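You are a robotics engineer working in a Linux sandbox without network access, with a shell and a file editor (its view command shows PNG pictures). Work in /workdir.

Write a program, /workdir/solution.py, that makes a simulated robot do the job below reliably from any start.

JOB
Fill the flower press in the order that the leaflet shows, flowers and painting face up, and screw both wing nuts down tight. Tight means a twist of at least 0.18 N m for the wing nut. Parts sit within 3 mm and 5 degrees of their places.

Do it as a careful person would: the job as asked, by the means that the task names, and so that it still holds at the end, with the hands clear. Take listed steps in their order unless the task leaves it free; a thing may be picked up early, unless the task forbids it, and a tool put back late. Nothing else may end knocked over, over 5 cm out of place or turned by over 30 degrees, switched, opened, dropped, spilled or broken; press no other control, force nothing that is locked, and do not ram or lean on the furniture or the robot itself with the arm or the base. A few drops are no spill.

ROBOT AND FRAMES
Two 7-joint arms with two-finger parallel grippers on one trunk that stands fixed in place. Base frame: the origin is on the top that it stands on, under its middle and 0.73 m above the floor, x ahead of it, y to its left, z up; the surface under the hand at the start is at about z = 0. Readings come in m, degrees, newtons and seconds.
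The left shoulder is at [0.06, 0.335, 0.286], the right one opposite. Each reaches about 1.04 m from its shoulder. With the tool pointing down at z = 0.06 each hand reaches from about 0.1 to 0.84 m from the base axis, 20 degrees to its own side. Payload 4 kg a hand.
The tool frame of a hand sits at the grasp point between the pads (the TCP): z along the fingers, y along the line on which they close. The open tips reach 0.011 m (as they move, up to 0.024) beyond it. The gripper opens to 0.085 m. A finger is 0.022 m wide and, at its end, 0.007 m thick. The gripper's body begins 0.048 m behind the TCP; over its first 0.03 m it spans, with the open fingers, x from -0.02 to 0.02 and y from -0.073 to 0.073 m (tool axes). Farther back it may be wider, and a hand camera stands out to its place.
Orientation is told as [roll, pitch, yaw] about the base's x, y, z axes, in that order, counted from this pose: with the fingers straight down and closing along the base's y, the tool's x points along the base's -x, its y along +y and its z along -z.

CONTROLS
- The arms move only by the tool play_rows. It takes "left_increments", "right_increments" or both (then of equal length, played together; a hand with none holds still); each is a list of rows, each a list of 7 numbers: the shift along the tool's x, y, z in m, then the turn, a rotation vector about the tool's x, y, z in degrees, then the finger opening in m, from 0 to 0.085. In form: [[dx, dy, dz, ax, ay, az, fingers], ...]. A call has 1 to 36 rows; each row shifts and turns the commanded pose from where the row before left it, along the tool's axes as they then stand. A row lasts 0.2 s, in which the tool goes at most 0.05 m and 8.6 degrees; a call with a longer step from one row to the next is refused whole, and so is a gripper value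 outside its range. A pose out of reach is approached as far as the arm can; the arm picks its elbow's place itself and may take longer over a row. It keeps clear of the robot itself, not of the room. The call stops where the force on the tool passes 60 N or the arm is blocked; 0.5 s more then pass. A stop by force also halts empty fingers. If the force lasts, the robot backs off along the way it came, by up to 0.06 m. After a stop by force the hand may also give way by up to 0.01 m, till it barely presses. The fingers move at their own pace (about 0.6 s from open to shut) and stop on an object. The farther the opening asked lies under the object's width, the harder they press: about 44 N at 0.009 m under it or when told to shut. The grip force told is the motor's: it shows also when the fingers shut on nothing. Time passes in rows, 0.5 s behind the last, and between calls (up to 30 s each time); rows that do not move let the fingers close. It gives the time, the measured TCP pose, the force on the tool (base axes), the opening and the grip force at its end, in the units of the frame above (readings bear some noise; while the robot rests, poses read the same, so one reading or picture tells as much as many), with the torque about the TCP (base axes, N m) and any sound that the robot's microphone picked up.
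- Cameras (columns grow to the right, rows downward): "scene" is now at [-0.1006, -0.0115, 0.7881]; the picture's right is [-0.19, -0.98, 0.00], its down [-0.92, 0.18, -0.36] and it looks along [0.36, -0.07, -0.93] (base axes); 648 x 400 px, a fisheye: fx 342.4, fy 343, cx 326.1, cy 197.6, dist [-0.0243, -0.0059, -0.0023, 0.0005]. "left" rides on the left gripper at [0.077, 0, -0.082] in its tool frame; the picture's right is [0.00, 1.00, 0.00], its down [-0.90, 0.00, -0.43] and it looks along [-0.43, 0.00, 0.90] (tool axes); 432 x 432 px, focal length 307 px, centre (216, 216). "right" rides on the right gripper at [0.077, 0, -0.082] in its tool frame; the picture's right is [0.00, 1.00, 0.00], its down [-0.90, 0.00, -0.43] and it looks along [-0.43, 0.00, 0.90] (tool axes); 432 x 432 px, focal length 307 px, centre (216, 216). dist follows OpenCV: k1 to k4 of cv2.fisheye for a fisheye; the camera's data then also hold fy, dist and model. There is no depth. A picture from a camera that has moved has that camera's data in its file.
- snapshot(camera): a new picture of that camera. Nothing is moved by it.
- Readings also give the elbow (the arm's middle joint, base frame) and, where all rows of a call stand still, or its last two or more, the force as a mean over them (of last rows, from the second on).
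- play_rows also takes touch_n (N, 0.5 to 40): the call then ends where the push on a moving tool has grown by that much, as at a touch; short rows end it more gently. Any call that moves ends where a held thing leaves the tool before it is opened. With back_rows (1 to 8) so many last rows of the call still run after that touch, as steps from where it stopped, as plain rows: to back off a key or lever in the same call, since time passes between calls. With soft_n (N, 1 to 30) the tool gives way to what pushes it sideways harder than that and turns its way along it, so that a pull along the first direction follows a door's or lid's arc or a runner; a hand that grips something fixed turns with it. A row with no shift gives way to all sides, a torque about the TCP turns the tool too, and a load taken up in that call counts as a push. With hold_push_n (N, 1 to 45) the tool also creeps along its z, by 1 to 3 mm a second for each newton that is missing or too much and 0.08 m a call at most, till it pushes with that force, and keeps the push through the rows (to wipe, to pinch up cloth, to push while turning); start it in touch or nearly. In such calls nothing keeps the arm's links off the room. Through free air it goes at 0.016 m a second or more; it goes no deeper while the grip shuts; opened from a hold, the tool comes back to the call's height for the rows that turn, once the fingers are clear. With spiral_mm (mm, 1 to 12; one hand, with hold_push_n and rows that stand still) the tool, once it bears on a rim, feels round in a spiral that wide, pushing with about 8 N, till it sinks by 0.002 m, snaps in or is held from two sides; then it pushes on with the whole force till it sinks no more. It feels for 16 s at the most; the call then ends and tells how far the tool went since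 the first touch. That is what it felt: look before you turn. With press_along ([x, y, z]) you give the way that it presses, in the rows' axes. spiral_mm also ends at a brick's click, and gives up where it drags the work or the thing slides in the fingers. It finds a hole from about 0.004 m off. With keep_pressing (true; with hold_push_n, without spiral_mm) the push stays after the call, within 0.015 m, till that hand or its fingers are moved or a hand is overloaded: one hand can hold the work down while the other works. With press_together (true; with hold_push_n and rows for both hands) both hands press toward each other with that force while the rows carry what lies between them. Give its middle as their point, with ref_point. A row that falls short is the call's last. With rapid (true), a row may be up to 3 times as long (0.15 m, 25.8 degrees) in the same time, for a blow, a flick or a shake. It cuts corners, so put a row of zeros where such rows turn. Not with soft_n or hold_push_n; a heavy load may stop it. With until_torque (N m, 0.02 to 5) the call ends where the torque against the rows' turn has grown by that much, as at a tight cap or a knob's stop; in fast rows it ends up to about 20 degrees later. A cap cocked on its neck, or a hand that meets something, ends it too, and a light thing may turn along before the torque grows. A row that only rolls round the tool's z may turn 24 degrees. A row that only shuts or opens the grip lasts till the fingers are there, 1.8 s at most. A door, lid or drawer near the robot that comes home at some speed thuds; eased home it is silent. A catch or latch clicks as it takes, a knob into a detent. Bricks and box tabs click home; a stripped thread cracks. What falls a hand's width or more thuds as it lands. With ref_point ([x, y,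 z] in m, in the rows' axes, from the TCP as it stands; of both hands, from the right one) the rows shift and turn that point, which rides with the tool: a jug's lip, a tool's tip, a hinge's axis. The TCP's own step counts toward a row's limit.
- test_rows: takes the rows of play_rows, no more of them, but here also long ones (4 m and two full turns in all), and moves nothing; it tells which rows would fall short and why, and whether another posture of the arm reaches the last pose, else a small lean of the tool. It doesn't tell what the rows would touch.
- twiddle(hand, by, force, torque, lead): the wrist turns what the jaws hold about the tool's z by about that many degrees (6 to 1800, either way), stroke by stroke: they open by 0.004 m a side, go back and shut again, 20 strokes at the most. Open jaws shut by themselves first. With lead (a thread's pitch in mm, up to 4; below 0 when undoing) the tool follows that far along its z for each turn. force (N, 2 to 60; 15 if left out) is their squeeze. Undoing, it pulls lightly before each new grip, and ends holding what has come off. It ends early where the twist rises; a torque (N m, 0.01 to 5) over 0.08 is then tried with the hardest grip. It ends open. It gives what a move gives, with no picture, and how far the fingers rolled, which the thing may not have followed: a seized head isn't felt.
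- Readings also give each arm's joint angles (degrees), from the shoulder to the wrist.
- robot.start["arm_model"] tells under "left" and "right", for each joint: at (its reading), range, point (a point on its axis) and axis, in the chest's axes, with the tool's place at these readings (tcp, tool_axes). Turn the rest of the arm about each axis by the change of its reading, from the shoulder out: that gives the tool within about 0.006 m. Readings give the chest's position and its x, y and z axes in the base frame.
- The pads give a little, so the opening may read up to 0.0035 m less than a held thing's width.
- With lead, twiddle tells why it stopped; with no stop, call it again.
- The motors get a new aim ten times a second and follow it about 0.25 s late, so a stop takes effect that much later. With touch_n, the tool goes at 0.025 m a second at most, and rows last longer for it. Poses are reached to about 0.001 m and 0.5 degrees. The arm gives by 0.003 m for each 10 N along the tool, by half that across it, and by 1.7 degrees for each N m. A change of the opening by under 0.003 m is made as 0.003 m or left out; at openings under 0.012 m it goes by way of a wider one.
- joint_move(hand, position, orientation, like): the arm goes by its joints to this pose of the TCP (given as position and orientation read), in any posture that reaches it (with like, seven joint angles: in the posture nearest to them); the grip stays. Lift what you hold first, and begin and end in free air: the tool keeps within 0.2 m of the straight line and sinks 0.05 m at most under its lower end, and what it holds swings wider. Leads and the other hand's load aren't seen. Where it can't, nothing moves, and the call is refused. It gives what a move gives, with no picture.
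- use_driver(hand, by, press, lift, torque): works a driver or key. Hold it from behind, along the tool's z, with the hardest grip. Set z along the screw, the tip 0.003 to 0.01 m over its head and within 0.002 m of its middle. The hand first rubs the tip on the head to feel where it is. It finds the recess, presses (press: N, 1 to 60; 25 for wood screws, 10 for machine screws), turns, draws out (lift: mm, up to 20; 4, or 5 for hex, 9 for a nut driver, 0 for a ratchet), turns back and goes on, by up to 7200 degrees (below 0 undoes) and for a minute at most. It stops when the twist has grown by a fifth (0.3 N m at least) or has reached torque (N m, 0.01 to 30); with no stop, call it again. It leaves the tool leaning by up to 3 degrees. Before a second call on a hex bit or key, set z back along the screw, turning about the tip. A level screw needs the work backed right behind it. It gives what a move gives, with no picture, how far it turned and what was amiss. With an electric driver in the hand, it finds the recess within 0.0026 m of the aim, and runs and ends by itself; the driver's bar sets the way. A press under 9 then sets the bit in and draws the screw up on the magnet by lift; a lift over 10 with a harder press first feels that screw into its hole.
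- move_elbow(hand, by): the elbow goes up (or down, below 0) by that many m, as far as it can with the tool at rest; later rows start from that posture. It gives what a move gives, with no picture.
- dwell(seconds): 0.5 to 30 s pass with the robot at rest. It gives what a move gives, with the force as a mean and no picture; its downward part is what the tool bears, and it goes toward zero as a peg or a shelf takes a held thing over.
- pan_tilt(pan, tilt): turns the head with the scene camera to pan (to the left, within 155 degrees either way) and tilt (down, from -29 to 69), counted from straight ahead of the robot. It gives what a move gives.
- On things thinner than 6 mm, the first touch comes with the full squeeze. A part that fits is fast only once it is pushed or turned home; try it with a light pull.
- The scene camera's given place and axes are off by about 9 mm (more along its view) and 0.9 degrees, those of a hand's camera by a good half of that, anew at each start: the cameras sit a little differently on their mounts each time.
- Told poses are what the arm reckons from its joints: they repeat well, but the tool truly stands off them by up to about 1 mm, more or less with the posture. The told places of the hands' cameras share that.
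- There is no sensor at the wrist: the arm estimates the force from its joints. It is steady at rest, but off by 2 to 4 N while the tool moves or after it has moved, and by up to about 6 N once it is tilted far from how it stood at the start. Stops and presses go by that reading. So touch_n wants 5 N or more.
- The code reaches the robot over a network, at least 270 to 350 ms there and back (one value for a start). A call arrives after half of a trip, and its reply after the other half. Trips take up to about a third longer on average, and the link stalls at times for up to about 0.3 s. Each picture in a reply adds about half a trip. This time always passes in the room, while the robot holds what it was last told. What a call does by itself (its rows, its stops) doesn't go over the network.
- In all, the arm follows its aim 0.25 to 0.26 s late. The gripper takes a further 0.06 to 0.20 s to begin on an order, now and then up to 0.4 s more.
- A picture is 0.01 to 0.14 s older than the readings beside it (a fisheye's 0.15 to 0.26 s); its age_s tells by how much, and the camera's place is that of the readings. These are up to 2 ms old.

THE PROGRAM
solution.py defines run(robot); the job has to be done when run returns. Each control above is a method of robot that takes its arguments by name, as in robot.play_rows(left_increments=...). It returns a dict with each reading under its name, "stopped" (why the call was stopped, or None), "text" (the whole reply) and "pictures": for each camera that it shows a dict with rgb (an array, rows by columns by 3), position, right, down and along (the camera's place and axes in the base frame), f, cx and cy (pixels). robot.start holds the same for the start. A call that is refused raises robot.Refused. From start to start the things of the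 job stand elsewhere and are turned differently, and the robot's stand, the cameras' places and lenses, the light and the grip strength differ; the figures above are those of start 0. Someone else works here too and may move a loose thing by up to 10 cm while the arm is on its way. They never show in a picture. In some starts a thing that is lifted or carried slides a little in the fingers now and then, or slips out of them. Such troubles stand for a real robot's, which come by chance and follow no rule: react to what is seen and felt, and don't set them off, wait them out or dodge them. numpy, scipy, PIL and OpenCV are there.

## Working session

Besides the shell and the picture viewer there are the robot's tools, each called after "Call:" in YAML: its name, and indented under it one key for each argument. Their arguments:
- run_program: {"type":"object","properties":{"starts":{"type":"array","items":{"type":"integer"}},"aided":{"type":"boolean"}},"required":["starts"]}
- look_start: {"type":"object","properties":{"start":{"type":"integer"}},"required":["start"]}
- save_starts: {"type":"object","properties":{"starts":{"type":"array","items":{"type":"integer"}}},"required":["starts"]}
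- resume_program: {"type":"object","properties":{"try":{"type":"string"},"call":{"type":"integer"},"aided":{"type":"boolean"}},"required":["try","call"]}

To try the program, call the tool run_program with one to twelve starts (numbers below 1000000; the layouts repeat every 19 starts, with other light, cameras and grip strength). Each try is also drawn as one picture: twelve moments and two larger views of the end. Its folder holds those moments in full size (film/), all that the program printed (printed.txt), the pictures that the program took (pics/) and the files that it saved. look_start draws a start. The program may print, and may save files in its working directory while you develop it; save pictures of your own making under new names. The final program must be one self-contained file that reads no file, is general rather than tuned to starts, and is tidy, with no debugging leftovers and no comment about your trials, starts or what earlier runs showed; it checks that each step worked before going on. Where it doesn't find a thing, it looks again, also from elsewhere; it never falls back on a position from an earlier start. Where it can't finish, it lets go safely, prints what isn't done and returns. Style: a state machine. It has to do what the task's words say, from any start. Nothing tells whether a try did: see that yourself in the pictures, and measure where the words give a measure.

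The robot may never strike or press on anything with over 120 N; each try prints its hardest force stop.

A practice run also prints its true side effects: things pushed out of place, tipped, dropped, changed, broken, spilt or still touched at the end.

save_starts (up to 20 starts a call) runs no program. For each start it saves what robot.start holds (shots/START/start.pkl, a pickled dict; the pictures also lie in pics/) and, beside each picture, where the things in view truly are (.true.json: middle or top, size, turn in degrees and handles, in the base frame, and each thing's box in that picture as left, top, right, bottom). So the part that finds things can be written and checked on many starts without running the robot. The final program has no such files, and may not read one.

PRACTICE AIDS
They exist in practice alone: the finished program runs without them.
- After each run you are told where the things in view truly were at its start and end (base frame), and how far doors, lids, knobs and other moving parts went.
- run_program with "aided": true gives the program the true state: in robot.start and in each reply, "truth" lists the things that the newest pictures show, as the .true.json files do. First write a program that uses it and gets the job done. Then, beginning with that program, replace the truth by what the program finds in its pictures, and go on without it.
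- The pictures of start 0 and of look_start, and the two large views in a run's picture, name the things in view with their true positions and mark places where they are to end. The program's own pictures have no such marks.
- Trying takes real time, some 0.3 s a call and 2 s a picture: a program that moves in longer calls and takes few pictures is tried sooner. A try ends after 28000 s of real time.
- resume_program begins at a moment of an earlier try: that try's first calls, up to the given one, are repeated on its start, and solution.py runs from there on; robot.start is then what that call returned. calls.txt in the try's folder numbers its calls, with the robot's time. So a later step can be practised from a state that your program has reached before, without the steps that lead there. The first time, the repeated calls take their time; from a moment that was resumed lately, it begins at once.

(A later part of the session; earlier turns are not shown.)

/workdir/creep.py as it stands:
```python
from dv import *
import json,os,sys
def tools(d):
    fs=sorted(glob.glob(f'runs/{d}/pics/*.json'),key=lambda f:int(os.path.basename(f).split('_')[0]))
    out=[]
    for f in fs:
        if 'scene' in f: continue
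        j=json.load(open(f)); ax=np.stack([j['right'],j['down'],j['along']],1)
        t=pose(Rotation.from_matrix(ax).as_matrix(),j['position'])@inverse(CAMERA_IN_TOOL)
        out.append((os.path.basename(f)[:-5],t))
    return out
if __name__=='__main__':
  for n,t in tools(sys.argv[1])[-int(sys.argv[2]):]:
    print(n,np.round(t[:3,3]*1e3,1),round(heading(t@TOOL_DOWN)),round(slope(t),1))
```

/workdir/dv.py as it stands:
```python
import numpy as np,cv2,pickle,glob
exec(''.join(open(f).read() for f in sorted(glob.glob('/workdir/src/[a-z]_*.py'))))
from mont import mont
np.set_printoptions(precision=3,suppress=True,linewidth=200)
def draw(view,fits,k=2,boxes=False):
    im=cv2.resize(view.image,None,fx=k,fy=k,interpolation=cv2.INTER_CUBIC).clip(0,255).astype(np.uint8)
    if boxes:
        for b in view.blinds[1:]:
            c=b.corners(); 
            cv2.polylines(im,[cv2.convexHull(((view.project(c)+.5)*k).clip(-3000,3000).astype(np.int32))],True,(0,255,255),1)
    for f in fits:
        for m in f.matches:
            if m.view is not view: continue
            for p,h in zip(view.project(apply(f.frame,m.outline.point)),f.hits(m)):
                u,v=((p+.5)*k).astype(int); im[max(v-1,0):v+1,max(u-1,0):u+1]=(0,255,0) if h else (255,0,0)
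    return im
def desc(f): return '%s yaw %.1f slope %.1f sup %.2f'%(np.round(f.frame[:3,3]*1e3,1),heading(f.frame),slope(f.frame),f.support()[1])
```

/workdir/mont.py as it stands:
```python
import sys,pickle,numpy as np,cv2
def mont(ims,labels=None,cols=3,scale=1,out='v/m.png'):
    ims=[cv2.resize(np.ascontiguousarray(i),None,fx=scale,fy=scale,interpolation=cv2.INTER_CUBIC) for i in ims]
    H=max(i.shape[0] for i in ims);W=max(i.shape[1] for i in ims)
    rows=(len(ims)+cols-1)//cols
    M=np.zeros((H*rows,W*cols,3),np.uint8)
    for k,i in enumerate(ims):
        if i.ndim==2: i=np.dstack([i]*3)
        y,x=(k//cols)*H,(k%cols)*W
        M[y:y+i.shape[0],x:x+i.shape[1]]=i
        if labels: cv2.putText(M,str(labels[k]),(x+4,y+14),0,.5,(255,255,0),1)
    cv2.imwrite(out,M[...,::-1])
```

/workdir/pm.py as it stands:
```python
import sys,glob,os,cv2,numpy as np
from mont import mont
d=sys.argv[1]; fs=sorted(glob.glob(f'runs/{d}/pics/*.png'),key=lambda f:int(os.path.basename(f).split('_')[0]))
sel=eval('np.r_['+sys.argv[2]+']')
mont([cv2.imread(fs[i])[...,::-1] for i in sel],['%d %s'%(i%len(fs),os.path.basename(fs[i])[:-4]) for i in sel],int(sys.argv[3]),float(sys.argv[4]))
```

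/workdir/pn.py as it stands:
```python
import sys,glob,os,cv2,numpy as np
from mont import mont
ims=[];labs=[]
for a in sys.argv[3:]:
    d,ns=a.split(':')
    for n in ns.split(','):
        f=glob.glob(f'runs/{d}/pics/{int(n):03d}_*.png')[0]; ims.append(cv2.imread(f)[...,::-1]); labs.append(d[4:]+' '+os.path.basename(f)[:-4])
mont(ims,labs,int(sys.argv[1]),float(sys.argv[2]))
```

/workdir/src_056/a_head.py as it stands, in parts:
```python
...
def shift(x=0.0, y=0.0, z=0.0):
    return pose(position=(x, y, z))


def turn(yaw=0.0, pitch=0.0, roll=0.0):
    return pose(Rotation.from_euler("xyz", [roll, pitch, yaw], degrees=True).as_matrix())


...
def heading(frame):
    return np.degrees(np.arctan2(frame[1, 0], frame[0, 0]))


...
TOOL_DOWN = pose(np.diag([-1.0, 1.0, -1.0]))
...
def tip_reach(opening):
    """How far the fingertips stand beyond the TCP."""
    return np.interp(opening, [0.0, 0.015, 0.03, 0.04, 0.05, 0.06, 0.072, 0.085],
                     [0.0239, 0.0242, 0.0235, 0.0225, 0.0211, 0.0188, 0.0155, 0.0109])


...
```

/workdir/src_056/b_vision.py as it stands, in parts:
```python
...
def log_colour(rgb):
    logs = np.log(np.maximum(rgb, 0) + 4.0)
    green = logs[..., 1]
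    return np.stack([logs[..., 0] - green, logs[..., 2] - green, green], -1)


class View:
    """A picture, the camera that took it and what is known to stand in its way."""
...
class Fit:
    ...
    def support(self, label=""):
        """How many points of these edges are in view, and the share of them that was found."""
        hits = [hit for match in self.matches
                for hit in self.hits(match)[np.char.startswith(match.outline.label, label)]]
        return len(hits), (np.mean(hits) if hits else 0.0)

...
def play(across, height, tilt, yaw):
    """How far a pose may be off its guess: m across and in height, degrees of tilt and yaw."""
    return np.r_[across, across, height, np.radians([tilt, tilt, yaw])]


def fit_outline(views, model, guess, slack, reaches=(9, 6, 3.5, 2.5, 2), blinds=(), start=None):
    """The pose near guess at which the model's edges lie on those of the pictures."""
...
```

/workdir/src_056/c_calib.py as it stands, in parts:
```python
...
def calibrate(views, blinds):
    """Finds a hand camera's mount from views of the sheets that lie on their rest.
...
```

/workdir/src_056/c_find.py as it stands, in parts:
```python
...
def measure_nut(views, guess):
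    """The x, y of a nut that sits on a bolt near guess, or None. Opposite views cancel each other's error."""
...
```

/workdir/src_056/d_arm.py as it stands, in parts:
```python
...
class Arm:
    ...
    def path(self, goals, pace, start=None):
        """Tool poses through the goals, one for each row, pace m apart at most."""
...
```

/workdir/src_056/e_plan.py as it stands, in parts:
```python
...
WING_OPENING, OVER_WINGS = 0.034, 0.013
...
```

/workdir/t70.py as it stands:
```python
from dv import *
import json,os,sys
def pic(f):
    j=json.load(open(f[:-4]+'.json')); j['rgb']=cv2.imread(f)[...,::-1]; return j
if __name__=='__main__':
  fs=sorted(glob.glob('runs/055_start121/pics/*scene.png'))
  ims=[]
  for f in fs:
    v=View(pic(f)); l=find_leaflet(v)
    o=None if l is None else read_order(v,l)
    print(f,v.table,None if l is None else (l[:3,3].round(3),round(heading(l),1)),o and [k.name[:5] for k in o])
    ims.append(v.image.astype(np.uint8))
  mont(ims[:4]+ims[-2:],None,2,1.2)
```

```bash
cd /workdir && cmp solution.py runs/056_start151/solution.py && cp solution.py solution_056.py; python creep.py 056_start151 135 | awk '{printf "%s|",$0} NR%4==0{print ""}' | sed 's/  */ /g'; echo; echo 120; python creep.py 056_start120 80 | awk '{printf "%s|",$0} NR%4==0{print ""}' | sed 's/  */ /g'; echo; echo 147; python creep.py 056_start147 85 | awk '{printf "%s|",$0} NR%4==0{print ""}' | sed 's/  */ /g'
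```

```text
252_left [210.7 684.1 170.7] 118 24.0|255_left [248.4 624.8 120.9] -167 15.8|264_left [214.4 377. 144.4] -131 16.3|266_left [311.5 252.5 144.2] -131 15.9|
268_left [268.8 309.2 87.1] -130 15.9|270_left [269.3 309.2 75.5] -130 15.9|274_left [269. 309.5 151.4] -131 16.0|277_left [211.9 156.3 172.2] 34 24.0|
283_right [159.3 118.1 118.1] 11 8.3|294_right [286.5 222. 143.9] -131 8.0|297_right [190.7 325.7 118.8] -131 7.9|299_right [262.7 303.1 83.8] -131 7.8|
301_right [261.9 303. 83.2] -131 8.2|303_right [262.1 303.4 71. ] -131 8.2|307_right [262. 303.3 153.2] -131 8.2|310_right [347.7 260.4 163.2] -138 24.1|
313_right [398. 299.2 115.2] -97 27.7|323_right [273.6 185.8 127.5] -131 28.0|325_right [223.8 366.2 128.6] -131 28.2|327_right [258.1 298.2 94.1] -131 28.2|
329_right [258.1 298.6 74.9] -131 28.2|333_right [258.5 299.1 158.4] -131 28.2|336_right [275.6 -55.4 163.9] -152 23.9|340_right [407.3 -3. 115.7] 0 7.8|
343_right [343.5 -3.8 37.1] 0 7.8|348_right [236.6 174.5 119. ] -40 8.0|350_right [309.8 257.8 117.8] -41 7.6|352_right [224.4 257.8 86.8] -41 7.4|
354_right [224.2 257.6 80.5] -41 7.4|358_right [224.5 257.8 171.1] -41 7.4|364_left [424.2 543.1 162.6] 81 24.2|367_left [483.4 469.9 115.2] 30 8.2|
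370_left [427.6 436.9 37.2] 30 8.0|375_left [388.1 365.4 117.7] 49 7.9|377_left [306.2 437.4 118.7] 49 8.2|379_left [305.4 351.6 86.5] 49 7.5|
382_left [305.8 352.1 86.7] 49 7.9|384_left [305.7 351.8 81.1] 49 7.9|388_left [305.6 351.6 172. ] 49 8.0|391_left [403.6 -13.6 161.6] 7 24.0|
396_right [384.7 -81.1 118.8] -18 8.0|400_right [326.7 -61.3 43.9] -18 8.0|405_right [235.8 174. 119.6] -41 8.1|407_right [309. 257.6 118.8] -41 7.8|
409_right [226. 256.3 93.7] -41 7.3|411_right [226.4 256.2 85.6] -41 7.4|417_right [223.2 258.8 108.5] -168 0.2|420_right [223.8 258. 108.3] 12 0.1|
434_right [223.4 259.2 108.7] -168 0.1|436_right [224.6 258.6 108. ] 12 0.3|446_right [223.8 258.7 106.8] -168 0.2|448_right [224.2 259.1 108.2] 12 0.3|
458_right [223.9 259.1 107.2] -168 0.4|460_right [224. 258.5 107.2] 12 0.4|469_right [223.5 259.2 105.6] -168 0.1|471_right [225. 258.4 106.5] 12 0.2|
481_right [222.8 258.5 105.6] -168 0.5|483_right [223.5 259.4 106.5] 12 0.2|492_right [223.3 259.7 105.9] -168 0.1|494_right [223.6 259.6 106.1] 12 0.2|
504_right [224.5 259.2 104.2] -168 0.3|506_right [224.5 260.1 105.2] 12 0.4|515_right [223.3 259.8 104.1] -168 0.3|518_right [223.8 259.2 104. ] 12 0.4|
527_right [223.4 260. 104.1] -168 0.1|529_right [223.3 260.1 104.7] 12 0.3|538_right [223.6 260.6 103.4] -168 0.3|541_right [223.7 259.6 104.2] 12 0.3|
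550_right [222.7 260.5 104.4] -168 0.4|552_right [224.5 259.7 103.5] 12 0.3|570_right [223.5 259.7 102. ] -168 0.3|572_right [223.2 260.2 103. ] 12 0.2|
589_right [223.1 260.6 101.3] -168 0.4|591_right [223.2 259.9 101.5] 12 0.2|613_right [222.9 261.1 102.8] -168 0.5|615_right [223.7 261.7 101.5] 12 0.2|
626_right [223.6 261.5 101.8] 4 0.4|628_right [222.5 262.9 102.5] 12 0.1|637_left [423.4 544.4 162.3] 82 23.8|640_left [348.8 478.1 118.5] -165 7.8|
643_left [408.5 493.5 44.3] -165 8.3|648_left [385.6 392.7 118.6] 72 8.3|650_left [280.2 426.3 119.3] 72 8.4|652_left [314.6 349.5 93.3] 73 7.5|
654_left [315. 349.7 85.1] 73 7.5|660_left [312.7 347.1 108.3] 50 0.1|663_left [313.7 347.1 108.4] -130 0.2|678_left [313.9 346.5 108. ] 50 0.3|
680_left [313.2 347.5 108. ] -130 0.2|688_left [291.5 375. 247.1] 72 23.9|693_left [313.5 347.1 107.3] 50 0.1|695_left [313.3 347.8 107.2] -130 0.3|
700_left [290.6 375.5 246.3] 72 24.1|704_left [313.5 347.1 107.6] 60 0.3|706_left [312.6 347.4 107.7] -120 0.4|722_left [314.6 346.8 106.8] 60 0.2|
724_left [313.2 346.3 107.3] -120 0.4|733_left [315.2 347.6 105.9] 60 0.2|735_left [313. 346.5 107. ] -119 0.2|744_left [314.1 346.6 105.1] 60 0.1|
746_left [313.9 346.6 106.8] -120 0.2|756_left [314.8 347.2 104.4] 61 0.2|758_left [315.3 347.4 105.4] -120 0.4|767_left [315.2 347.4 103.7] 61 0.1|
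769_left [315.7 347.5 105.8] -120 0.1|778_left [316. 347.1 103.4] 61 0.2|780_left [315.5 347. 106.1] -120 0.2|790_left [316.2 347.1 103.2] 61 0.0|
792_left [316. 346.7 104.7] -120 0.3|800_left [290.3 378.5 247.2] 73 23.9|804_left [315.4 347.8 104.6] 50 0.3|806_left [315.8 347.4 103.3] -129 0.2|
822_left [315.1 346.9 103.5] 50 0.2|824_left [316.6 347.2 104.2] -129 0.2|832_left [290.6 377.1 247.8] 73 24.0|836_left [315.9 347.5 103.8] 50 0.4|
838_left [316. 347.7 103. ] -129 0.4|854_left [316.3 347.8 103. ] 51 0.2|856_left [315.2 347.1 103.8] -130 0.2|865_left [314.6 348.2 101.9] 50 0.0|
867_left [314.2 348.3 103.5] -129 0.2|876_left [315.7 347.6 102. ] 50 0.3|878_left [314.8 347.5 102.7] -130 0.3|886_left [289.3 378.9 247.5] 73 23.7|
891_left [315.5 348.3 102.1] 51 0.3|893_left [315.3 349.2 102.8] -129 0.0|915_left [314.9 348. 101.3] 51 0.1|917_left [315.8 347.4 103.2] -129 0.3|
925_left [288.8 380.8 246.7] 73 24.1|930_left [315.1 348.6 102. ] 51 0.1|932_left [314.7 348.5 101.7] -130 0.2|955_left [315. 347.4 101.5] 51 0.1|
957_left [315.1 348.7 102.5] -129 0.5|974_left [315.4 348.4 101.7] 98 0.2|976_left [315.8 348. 101.3] -130 0.3|
120
393_left [ 287.7 -239.6 171. ] 45 7.6|396_left [ 450.4 -261.7 162.8] 102 23.9|401_right [ 427.1 -367.7 118.3] -174 21.9|404_right [ 459.8 -365.3 44.5] -174 22.1|
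410_right [ 219.6 -252.2 120.1] 15 22.2|412_right [ 192.4 -144.1 120.7] 15 22.2|414_right [ 176.6 -206.1 93.7] 14 21.8|416_right [ 176.9 -205.3 84.4] 14 21.8|
424_left [ 167.5 -208.1 105.8] -1 0.4|427_left [ 166.8 -208.7 108.6] 179 0.3|441_left [ 166.3 -206.4 107.3] -1 0.2|443_left [ 166.5 -206.8 108.3] 178 0.4|
453_left [ 166.9 -206.1 106.7] -1 0.1|455_left [ 166.7 -206.6 108. ] 178 0.4|464_left [ 167.3 -207. 106.6] -1 0.5|467_left [ 167.1 -207.2 107. ] 179 0.2|
476_left [ 167.5 -207.8 106.1] -1 0.0|478_left [ 167.6 -207.6 106. ] 179 0.1|488_left [ 167.9 -206. 105.3] -1 0.1|490_left [ 167.2 -206.8 106.4] 179 0.1|
499_left [ 168.7 -206.2 105.2] -1 0.2|501_left [ 167.3 -206.6 105.3] 178 0.2|511_left [ 168.7 -206.4 104.1] -2 0.2|513_left [ 168.7 -207. 105.8] 179 0.2|
522_left [ 169.3 -205.1 102.6] -1 0.3|524_left [ 169.6 -206.5 105. ] 179 0.1|534_left [ 168.8 -205.4 102.2] -1 0.4|536_left [ 169.3 -205.6 104.5] 179 0.2|
545_left [ 169. -205.4 103. ] -1 0.2|547_left [ 169.8 -205.6 103.4] 179 0.5|557_left [ 169.7 -205.9 102.2] -1 0.3|559_left [ 169.7 -206.7 103.4] 179 0.1|
576_left [ 169.3 -205.9 101. ] -1 0.3|578_left [ 170.1 -207.6 102.4] 179 0.2|596_left [ 169. -206.2 100.2] -1 0.2|598_left [ 169.3 -206.6 102.8] 179 0.2|
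616_left [ 169.9 -206.3 102. ] 57 0.1|618_left [ 169.4 -206.8 101.4] 178 0.0|626_left [ 156.5 -208.9 246.9] 167 24.1|629_left [403.3 12. 163.7] -156 24.0|
632_left [535.4 68.7 117.7] 0 8.2|635_left [474.3 69.4 43.2] 0 7.6|640_left [ 365.3 -202. 119.5] 69 7.6|642_left [ 263.9 -163.5 118. ] 69 7.8|
644_left [ 291. -242.2 93.2] 69 6.9|646_left [ 291.1 -242.7 92.7] 69 6.9|648_left [ 291.3 -242.6 92.5] 69 6.3|650_left [ 291.4 -242.3 84.4] 69 6.3|
659_right [ 289.3 -244.9 108.9] 139 0.4|661_right [ 290.7 -245.3 108. ] -41 0.4|675_right [ 290.3 -247.3 108.3] 139 0.2|677_right [ 290.7 -246.8 108.8] -41 0.1|
687_right [ 291. -247.6 106.9] 139 0.5|689_right [ 291.8 -246.2 108.6] -41 0.2|698_right [ 290.7 -247.2 106.8] 139 0.4|700_right [ 291.5 -247. 106.6] -41 0.3|
710_right [ 290.5 -248.1 106. ] 138 0.3|712_right [ 292. -247.4 107.4] -41 0.5|721_right [ 290.7 -246.8 105.8] 139 0.4|723_right [ 291.2 -247.3 106.2] -41 0.4|
732_right [ 290.2 -247.5 104.8] 139 0.2|734_right [ 290.1 -246.1 106.3] -41 0.3|744_right [ 290.2 -246.5 104.4] 139 0.4|746_right [ 290.3 -247. 105.9] -41 0.2|
755_right [ 289.4 -246.8 104.4] 139 0.2|757_right [ 289.7 -246.3 105.2] -41 0.2|766_right [ 288.6 -245.3 103.9] 139 0.1|768_right [ 288.6 -244.9 104.3] -41 0.5|
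778_right [ 288.5 -244.8 103.4] 139 0.2|780_right [ 289. -245.4 104.4] -41 0.3|789_right [ 288.1 -245.5 103.9] 139 0.4|791_right [ 288.9 -244.7 103.2] -41 0.4|
800_right [ 287.7 -244.1 102.2] 139 0.1|802_right [ 288.1 -243.9 103. ] -41 0.1|820_right [ 287.4 -245. 101.9] 139 0.3|822_right [ 287. -244.3 102.6] -41 0.2|
839_right [ 284.8 -244.8 101.4] 139 0.3|841_right [ 285.5 -245.3 101.6] -42 0.1|853_right [ 286.5 -243.7 102.4] -85 0.4|855_right [ 285.8 -244.3 101.4] -41 0.5|

147
416_right [ 394.7 -310.2 120.2] -177 16.1|419_right [ 440.8 -307.8 44.2] -177 16.1|424_right [ 191.5 -165.6 119.9] 49 16.3|426_right [106.6 -94.9 120.4] 49 16.2|
428_right [ 118.3 -165.1 94.8] 50 15.8|430_right [ 118.7 -164.9 84.8] 50 15.8|439_left [ 113.6 -169. 106.8] -36 0.1|441_left [ 114.5 -168.6 108. ] 143 0.3|
456_left [ 115.6 -170.3 106.4] -37 0.1|458_left [ 114.7 -171.2 108.1] 144 0.2|467_left [ 115.4 -171.2 106.7] -37 0.2|469_left [ 114.8 -171.2 107.5] 144 0.3|
479_left [ 115.5 -170.9 105.3] -36 0.2|481_left [ 114.8 -170.8 106.9] 144 0.2|490_left [ 115.6 -171.6 105.2] -37 0.2|493_left [ 114.8 -171. 106.9] 144 0.4|
502_left [ 116. -171.3 105.1] -36 0.3|504_left [ 115.3 -171.4 105.8] 144 0.2|513_left [ 115.6 -172.1 104.5] -36 0.4|516_left [ 115.5 -172.8 106.1] 144 0.2|
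525_left [ 115.6 -171.9 102.8] -36 0.2|527_left [ 115.2 -173.3 104.9] 143 0.2|537_left [ 115.3 -173.6 104.6] -36 0.4|540_left [ 114.9 -172.9 104.3] 144 0.4|
549_left [ 115.3 -172.7 102.2] -37 0.3|551_left [ 114.6 -173.1 103.6] 143 0.3|560_left [ 116.4 -173.6 101.6] -36 0.1|562_left [ 115. -173.8 104. ] 144 0.2|
572_left [ 114.9 -172.3 100.9] -37 0.3|574_left [ 114.9 -173.6 103.2] 143 0.5|591_left [ 116. -173.4 101. ] -36 0.2|594_left [ 114.7 -173.7 102.1] 143 0.1|
611_left [ 114.7 -173.7 100.2] -36 0.3|613_left [ 116.1 -174.1 102. ] 143 0.2|625_left [ 115.4 -174.8 101.5] 101 0.1|628_left [ 115.1 -174.4 101.5] 144 0.3|
636_left [ 117.2 -141. 247.6] 142 23.7|639_left [439.6 42.1 163.4] -172 24.2|642_left [460.1 103.4 118.4] 153 8.0|645_left [515.3 76.3 43.2] 153 8.0|
650_left [ 275.3 -119.2 117.7] 106 7.8|652_left [ 168.8 -148.5 118.4] 106 7.8|654_left [ 238.8 -194. 92.8] 106 7.7|656_left [ 238.6 -194.1 92.2] 106 7.2|
658_left [ 238.4 -194.1 84.3] 106 7.1|665_left [243.4 -80.3 278.5] 114 12.2|668_left [ 227.2 -149.4 267.4] 109 24.1|672_left [ 178.1 -179.6 129. ] 166 8.2|
679_left [ 327.6 -147.8 129.7] 130 8.0|685_right [ 371.2 -196.6 109.6] 141 0.1|687_right [ 369.5 -197.4 108.8] -39 0.2|702_right [ 368.4 -197.3 108.4] 141 0.2|
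704_right [ 369. -198.6 108. ] -39 0.5|713_right [ 368. -197.4 107.4] 141 0.4|715_right [ 368.7 -198.7 107. ] -39 0.2|724_right [ 368.5 -197.2 106.4] 142 0.1|
727_right [ 368.8 -198.6 107.8] -39 0.2|736_right [ 368.1 -198. 106.6] 142 0.1|738_right [ 368. -199.2 106.5] -39 0.2|747_right [ 368.3 -198.7 106.3] 141 0.0|
749_right [ 367.9 -198.6 105.9] -38 0.2|758_right [ 365.4 -197. 104.4] 141 0.4|761_right [ 366.9 -197.9 105.5] -39 0.3|770_right [ 366.2 -197. 104.8] 141 0.1|
772_right [ 367. -197.6 105.4] -39 0.4|781_right [ 365.1 -196. 103.6] 142 0.0|783_right [ 366. -196.3 104.4] -39 0.1|792_right [ 365. -196.1 104.1] 141 0.1|
795_right [ 364.8 -195.7 104.6] -38 0.1|804_right [ 362.8 -195.3 102.8] 141 0.2|806_right [ 364.4 -197. 104.6] -39 0.3|815_right [ 364.3 -195. 102.8] 141 0.2|
817_right [ 365.1 -196.6 103.6] -39 0.3|826_right [ 365.1 -195.3 102.2] 141 0.1|828_right [ 364.6 -195.3 103.6] -39 0.0|846_right [ 362.8 -196.3 101.9] 141 0.5|
848_right [ 363.8 -195.6 102.5] -39 0.1|865_right [ 363.5 -195.1 100.9] 141 0.1|867_right [ 363.6 -196.1 102.3] -39 0.2|880_right [ 363.6 -196. 101.6] -81 0.4|
882_right [ 363.3 -195.2 101.9] -38 0.2|888_right [ 302.5 -165. 267. ] -49 24.0|891_right [ 301.8 -286.7 267.5] -50 24.1|896_left [ 320.4 -144.8 129.4] 125 8.3|
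903_left [ 172.9 -181.5 130.5] 169 7.8|
```

```bash
cd /workdir && python pn.py 6 0.62 056_start151:678,680,790,792,876,878 056_start120:616,618 056_start147:625,628 055_start128:865,867 && cp v/m.png v/a.png && ls runs/056_start117/pics | grep png | head -75 | tr '\n' ' '; python pm.py 056_start117 3:21 6 0.62
```

```text
000_left.png 000_right.png 000_scene.png 008_scene.png 011_left.png 013_left.png 016_left.png 018_left.png 021_left.png 024_left.png 029_left.png 032_left.png 034_left.png 037_left.png 039_left.png 042_left.png 048_right.png 050_right.png 053_right.png 055_right.png 058_right.png 060_right.png 064_right.png 067_right.png 073_left.png 077_left.png 086_left.png 089_left.png 091_left.png 093_left.png 098_left.png 101_left.png 107_right.png 116_right.png 118_right.png 121_right.png 123_right.png 125_right.png 127_right.png 132_right.png 137_left.png 142_scene.png 145_left.png 148_left.png 151_left.png 155_left.png 158_left.png 161_left.png 164_left.png 168_left.png 171_left.png 174_left.png 177_left.png 181_left.png 184_left.png 187_left.png 190_left.png 193_left.png 197_left.png 200_left.png 203_left.png 206_left.png 212_right.png 215_right.png 218_right.png 221_right.png 225_right.png 228_right.png 234_scene.png 237_left.png 240_left.png 249_left.png 251_left.png 253_left.png 255_left.png 
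```

View /workdir/v/a.png

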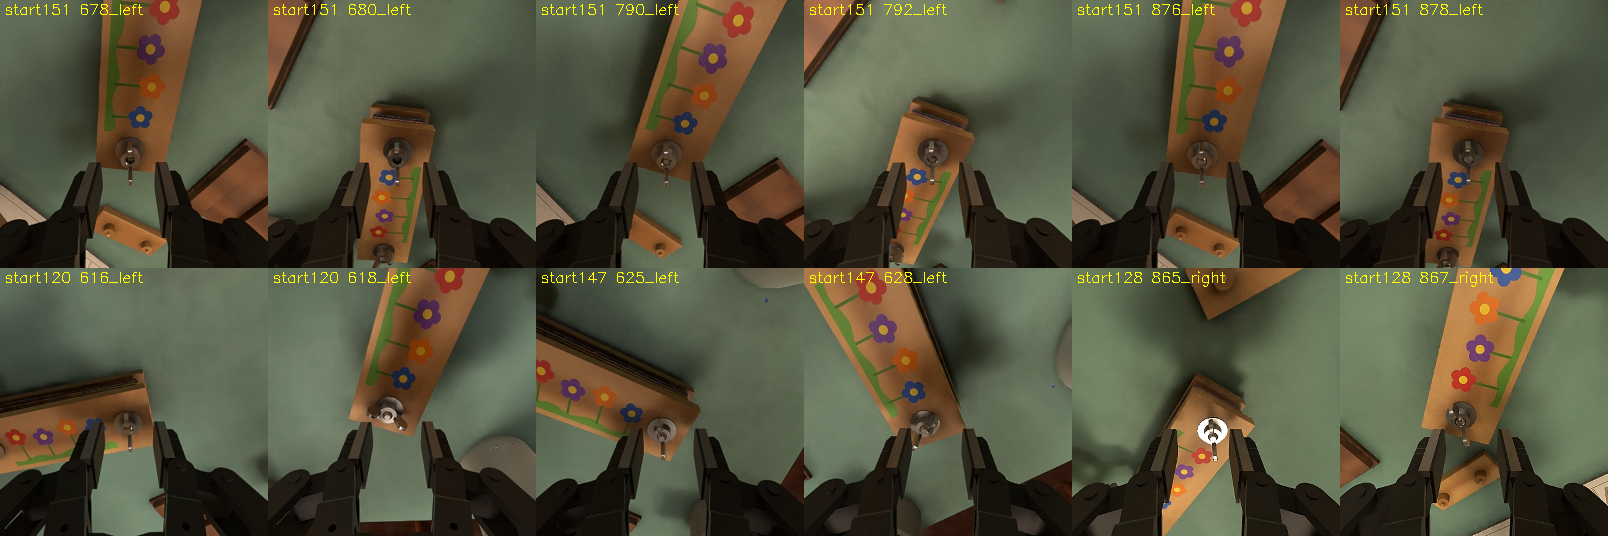

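View /workdir/v/m.png

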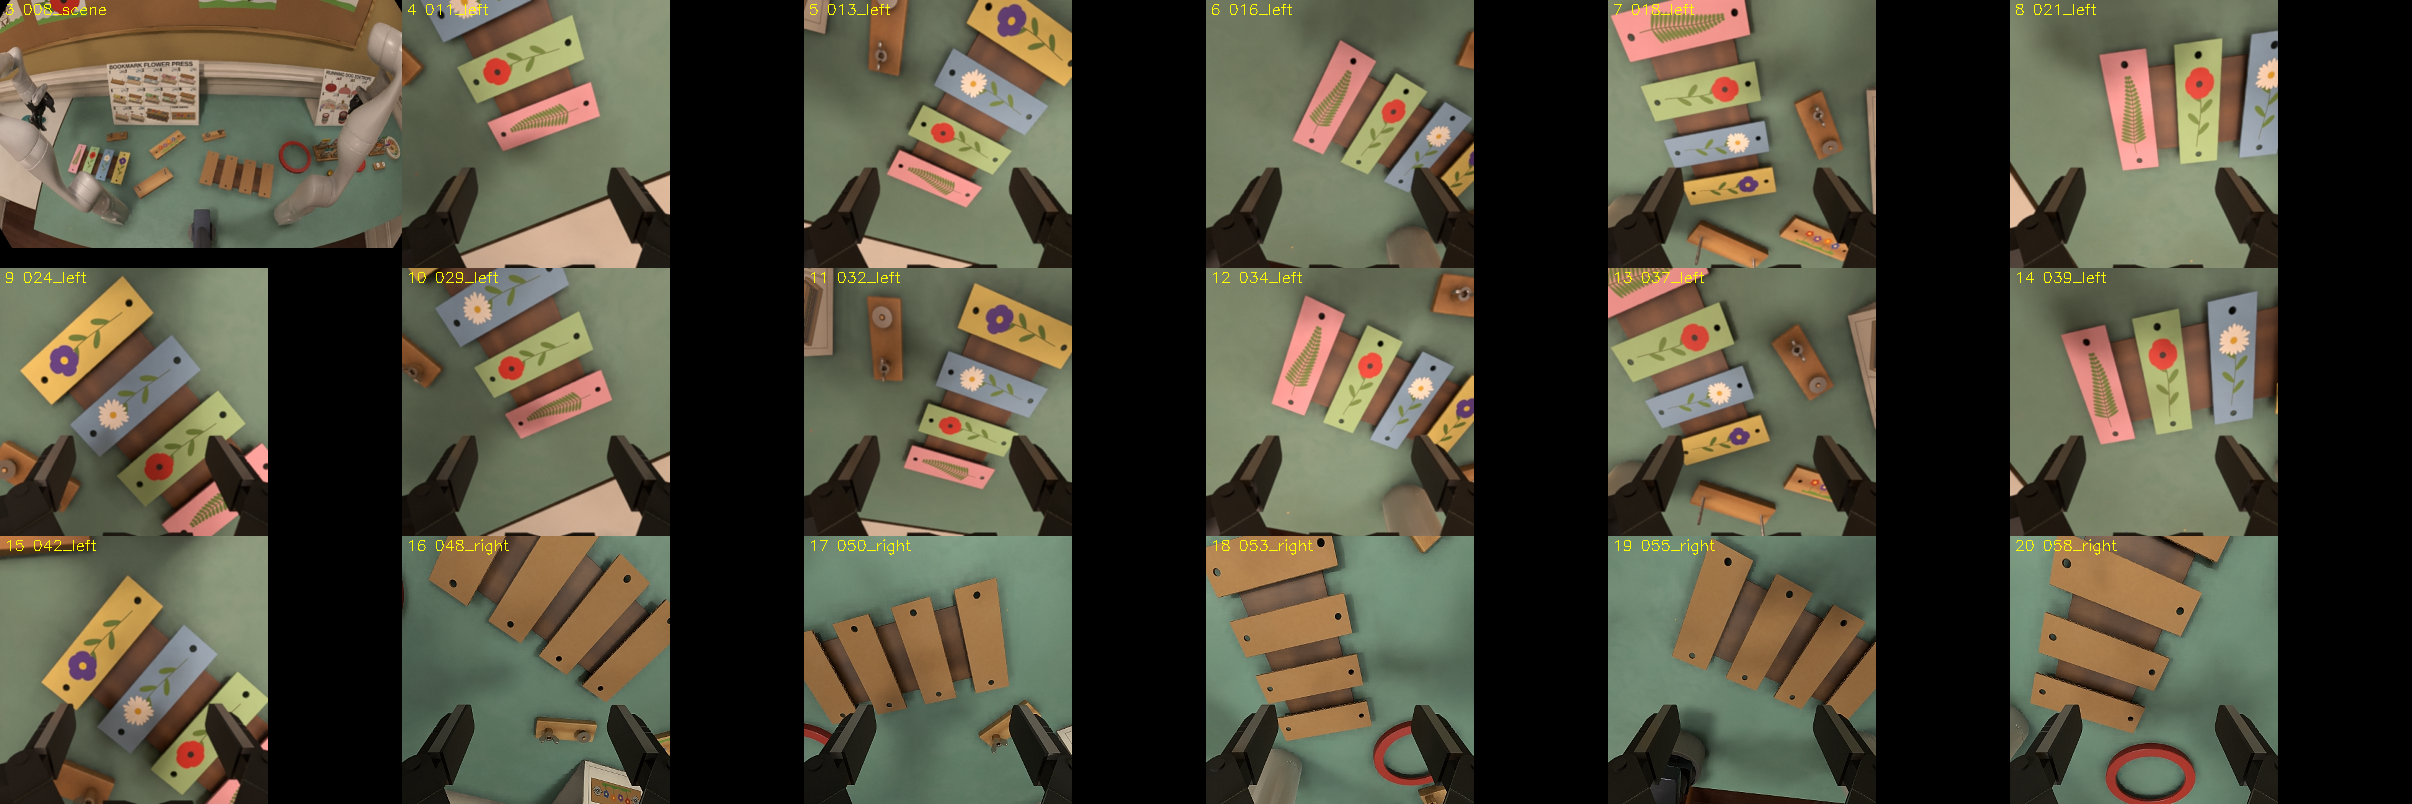

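```bash
cd /workdir && cat > t77.py <<'E'
from t70 import *
import sys
def tc(v,lim,shrink=False):
    c=log_colour(v.image[::3,::3]).reshape(-1,3); g=(c[:,0]<lim)&(c[:,1]<0.05)&(c[:,2]>4.0)
    return np.median(c[g],0),g.mean()
def hv(d,n,op=0.085,**k): return View(pic(glob.glob(f'runs/{d}/pics/{n:03d}_*.png')[0]),opening=op,**k)
if __name__=='__main__':
  for n in (11,13,16,18,21,24,137):
    v=hv('056_start117',n); print(n,tc(v,-.06),tc(v,0.05))
  v=hv('056_start117',16); print('fern',log_colour(v.image[200:225,165:185].mean((0,1))), 'table',log_colour(v.image[60:200,20:120].mean((0,1))))
  rows=[]
  for d in sorted(glob.glob('runs/05[356]_start*')):
    for side in('left','right'):
        vs=[View(pic(f)) for f in sorted(glob.glob(d+f'/pics/0*_{side}.png'))[1:7]]
        a=np.median([tc(v,-.06)[0] for v in vs],0); b=np.median([tc(v,.05)[0] for v in vs],0)
        rows.append((a[0],d[5:],side,a.round(3),(b-a).round(3)))
  for r in sorted(rows,key=lambda r:-r[0])[:8]: print(*r[1:])
  print(np.abs([r[4] for r in rows]).max(0))
E
timeout 100 python t77.py &
cat > t78.py <<'E'
from t77 import *
def case(d,cal,ns,yaw0):
    vs=[hv(d,n) for n in cal]; r=calibrate(vs,[]); m=r[0]; tab=np.median([v.table for v in vs],0)
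    for a,b in ns:
        views=[hv(d,n,0.034,mount=m,table=tab) for n in(a,b)]
        t=views[0].tool; nut0=shift(t[0,3],t[1,3],t[2,3]-OVER_WINGS-tip_reach(0))@turn(heading(t@TOOL_DOWN)+90)
        p=measure_nut(views,nut0); foot=shift(*(nut0[:2,3] if p is None else p),0.055)
        fits=[fit_outline(views,board_outline,foot@turn(y)@shift(-.062),play(0.005,0.001,0.3,3)) for y in range(yaw0+20,yaw0-30,-4)]
        fits.sort(key=lambda f:-np.prod(f.support()))
        print(d,a,p is not None,[(round(heading(f.frame)),round(f.frame[2,3]*1e3,1),f.support('side')[0],round(f.support('side')[1],2),f.support()[0],round(f.support()[1],2)) for f in fits[:14:3]])
        IM.extend(draw(v,fits[:1],1) for v in views)
IM=[]
cal=[int(os.path.basename(f)[:3]) for f in sorted(glob.glob('runs/056_start151/pics/0*_left.png'))[1:7]]
case('056_start151',cal,[(678,680),(790,792),(876,878),(744,746)],42)
mont(IM,None,4,1)
E
timeout 100 python t78.py; wait
```

```text
11 (array([-0.079, -0.223,  4.86 ], dtype=float32), np.float64(0.4998070987654321)) (array([-0.077, -0.226,  4.875], dtype=float32), np.float64(0.6059992283950617))
13 (array([-0.077, -0.225,  4.86 ], dtype=float32), np.float64(0.47313850308641975)) (array([-0.074, -0.225,  4.86 ], dtype=float32), np.float64(0.5807291666666666))
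16 (array([-0.075, -0.223,  4.836], dtype=float32), np.float64(0.5258487654320988)) (array([-0.071, -0.223,  4.828], dtype=float32), np.float64(0.6899112654320988))
18 (array([-0.08 , -0.215,  4.787], dtype=float32), np.float64(0.43899498456790126)) (array([-0.075, -0.218,  4.804], dtype=float32), np.float64(0.5614872685185185))
21 (array([-0.072, -0.222,  4.97 ], dtype=float32), np.float64(0.4515817901234568)) (array([-0.066, -0.223,  4.956], dtype=float32), np.float64(0.6850405092592593))
24 (array([-0.083, -0.211,  4.898], dtype=float32), np.float64(0.44328703703703703)) (array([-0.079, -0.213,  4.883], dtype=float32), np.float64(0.5601369598765432))
137 (array([-0.076, -0.223,  4.736], dtype=float32), np.float64(0.5576292438271605)) (array([-0.073, -0.223,  4.745], dtype=float32), np.float64(0.6973861882716049))
fern [ 0.435 -0.051  5.013] table [-0.066 -0.233  4.836]
056_start117 left [-0.078 -0.222  4.86 ] [ 0.004 -0.001  0.008]
056_start124 left [-0.081 -0.232  4.927] [ 0.004 -0.     0.   ]
056_start151 left [-0.096 -0.234  4.807] [ 0.002 -0.001  0.008]
053_start111 left [-0.099 -0.235  4.723] [ 0.001 -0.001  0.013]
055_start129 left [-0.101 -0.221  4.848] [ 0.002 -0.001  0.008]
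056_start130 left [-0.107 -0.218  4.831] [ 0.001 -0.     0.004]
055_start131 right [-0.107 -0.219  4.696] [ 0.001  0.    -0.005]
055_start125 left [-0.107 -0.229  4.791] [ 0.003 -0.001 -0.008]
[0.004 0.001 0.013]
056_start151 678 False [(43, np.float64(54.9), 116, np.float64(0.67), 144, np.float64(0.71)), (51, np.float64(54.7), 108, np.float64(0.19), 138, np.float64(0.24)), (31, np.float64(54.7), 126, np.float64(0.19), 145, np.float64(0.21)), (22, np.float64(55.0), 82, np.float64(0.23), 96, np.float64(0.24)), (17, np.float64(54.9), 75, np.float64(0.13), 89, np.float64(0.15))]
056_start151 790 True [(40, np.float64(56.0), 124, np.float64(0.69), 138, np.float64(0.72)), (47, np.float64(55.5), 117, np.float64(0.13), 132, np.float64(0.17)), (30, np.float64(54.2), 72, np.float64(0.21), 84, np.float64(0.2)), (20, np.float64(55.3), 60, np.float64(0.15), 75, np.float64(0.16)), (14, np.float64(54.9), 54, np.float64(0.07), 70, np.float64(0.11))]
056_start151 876 True [(40, np.float64(55.4), 113, np.float64(0.68), 126, np.float64(0.71)), (32, np.float64(54.7), 123, np.float64(0.19), 137, np.float64(0.19)), (50, np.float64(54.3), 104, np.float64(0.16), 118, np.float64(0.17)), (21, np.float64(54.8), 75, np.float64(0.2), 87, np.float64(0.18)), (12, np.float64(54.7), 66, np.float64(0.15), 78, np.float64(0.15))]
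056_start151 744 True [(42, np.float64(55.5), 127, np.float64(0.9), 146, np.float64(0.88)), (45, np.float64(55.4), 123, np.float64(0.16), 145, np.float64(0.21)), (55, np.float64(54.7), 110, np.float64(0.11), 139, np.float64(0.17)), (21, np.float64(54.7), 66, np.float64(0.18), 80, np.float64(0.2)), (14, np.float64(54.9), 55, np.float64(0.13), 71, np.float64(0.17))]
```

View /workdir/v/m.png

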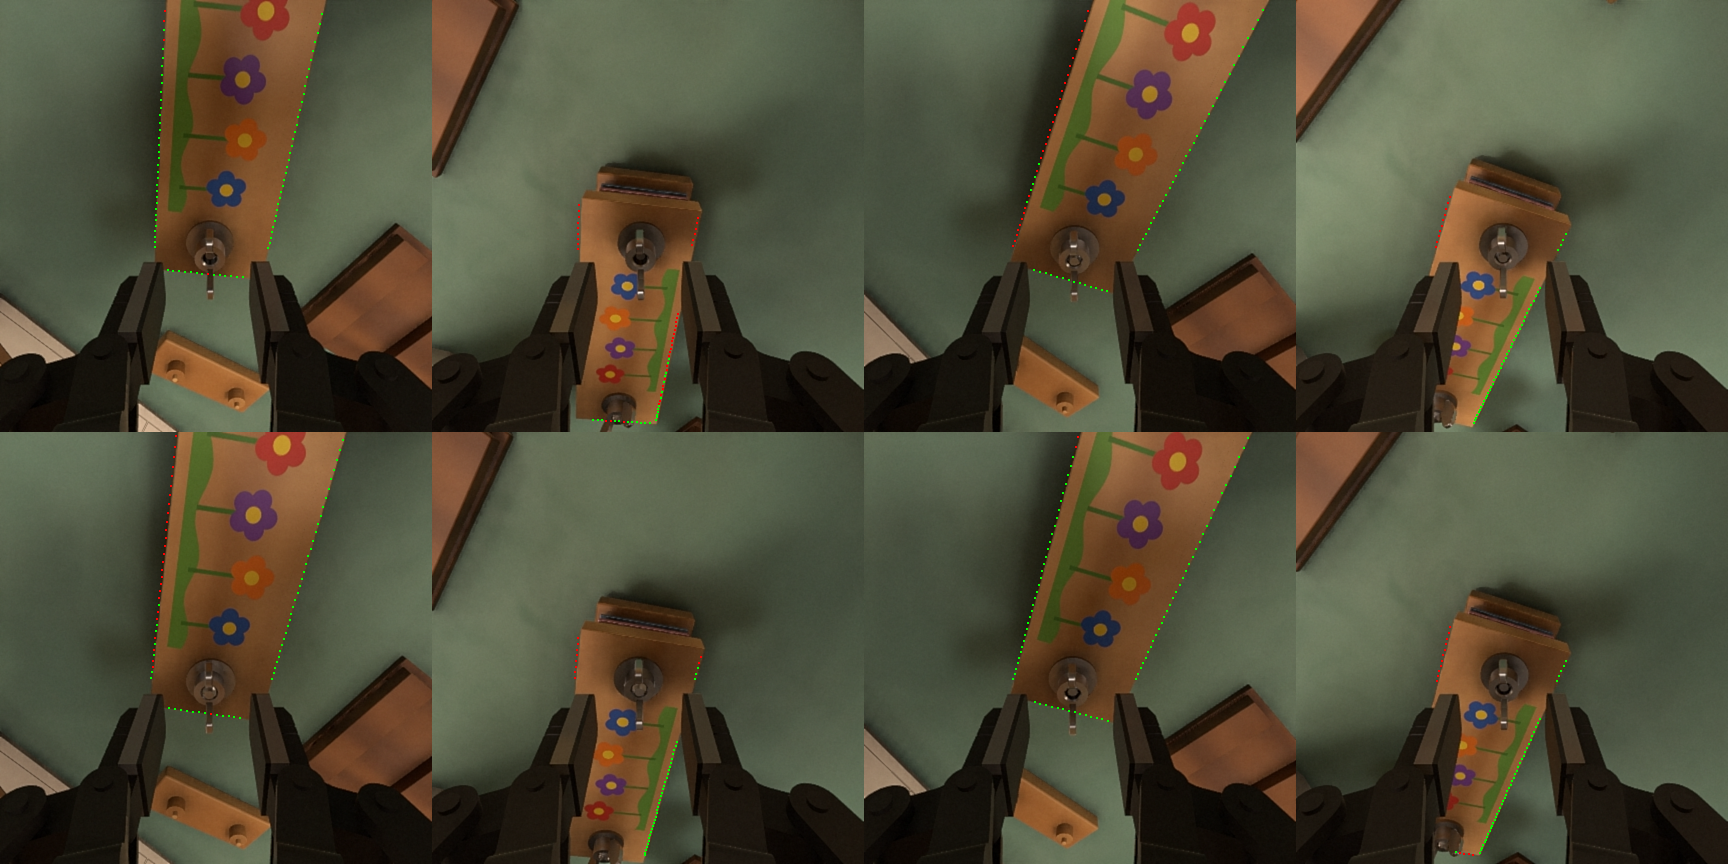

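```bash
cd /workdir && cmp solution.py solution_056.py && echo same && wc -l solution.py && grep -n "0\.7" src/c_find.py && grep -n "table_colour" -A16 src/b_vision.py | head -60
```

```text
same
2137 solution.py
15:    length, width = (2 * int(round(side / CELL / 2 - 0.7)) + 1 for side in size[:2])
94:    return (fit.shows("", 50, 0.7) and fit.shows("side", 25, 0.6) and fit.shows("end", 6, 0.6)
170:    fit = fit_outline([view], model, place, play(0.001, 0.0004, 0.15, 0.7), (4, 2.5, 2), bolt_boxes(press))
178:    fits = [fit for fit in fits if fit.shows("side", 14, 0.7) and fit.shows("", 14, 0.7)]
212:    colours = cv2.GaussianBlur(view.colours(points) * np.float32([2, 2, 1]), (0, 0), 0.7)
220:    weights = 0.3 * circles[0] / circles[0].sum() + 0.7 * circles[1] / circles[1].sum()
23:        self.table = self.table_colour() if table is None else table
24-
25-    def remount(self, mount):
26-        """Corrects the told camera: shift, rotation vector and change of focal length."""
27-        self.camera = nudged(self.told, mount)
28-        self.eye = self.camera[:3, 3]
29-        self.focal = self.told_focal * (1 + mount[6])
30-
31-    def moved_to(self, tool, opening):
32-        """What a hand's camera would have in view from there."""
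33-        view = copy.copy(self)
34-        view.camera = tool @ inverse(self.tool) @ self.camera
35-        view.eye, view.tool, view.blinds = view.camera[:3, 3], tool, finger_boxes(tool, opening)
36-        return view
37-
38:    def table_colour(self):
39-        colours = log_colour(self.image[::3, ::3]).reshape(-1, 3)
40-        green = (colours[:, 0] < -0.06) & (colours[:, 1] < 0.05) & (colours[:, 2] > 4.0)
41-        return np.median(colours[green] if green.any() else colours, 0)
42-
43-    def project(self, points):
44-        local = (points - self.eye) @ self.camera[:3, :3]
45-        across, depth = local[..., :2], np.maximum(local[..., 2:], 1e-4)
46-        if self.fisheye is None:
47-            return self.centre + self.focal * across / depth
48-        angle = np.arctan2(np.linalg.norm(across, axis=-1, keepdims=True), depth)
49-        angle = angle * (1 + sum(k * angle ** (2 * i + 2) for i, k in enumerate(self.fisheye)))
50-        return self.centre + self.focal * angle * unit(across)
51-
52-    def sample(self, pixels):
53-        flat = np.clip(pixels, -9, 9999).astype(np.float32).reshape(pixels.shape[0], -1, 2)
54-        colours = cv2.remap(self.image, flat, None, cv2.INTER_CUBIC, borderMode=cv2.BORDER_REPLICATE)
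```

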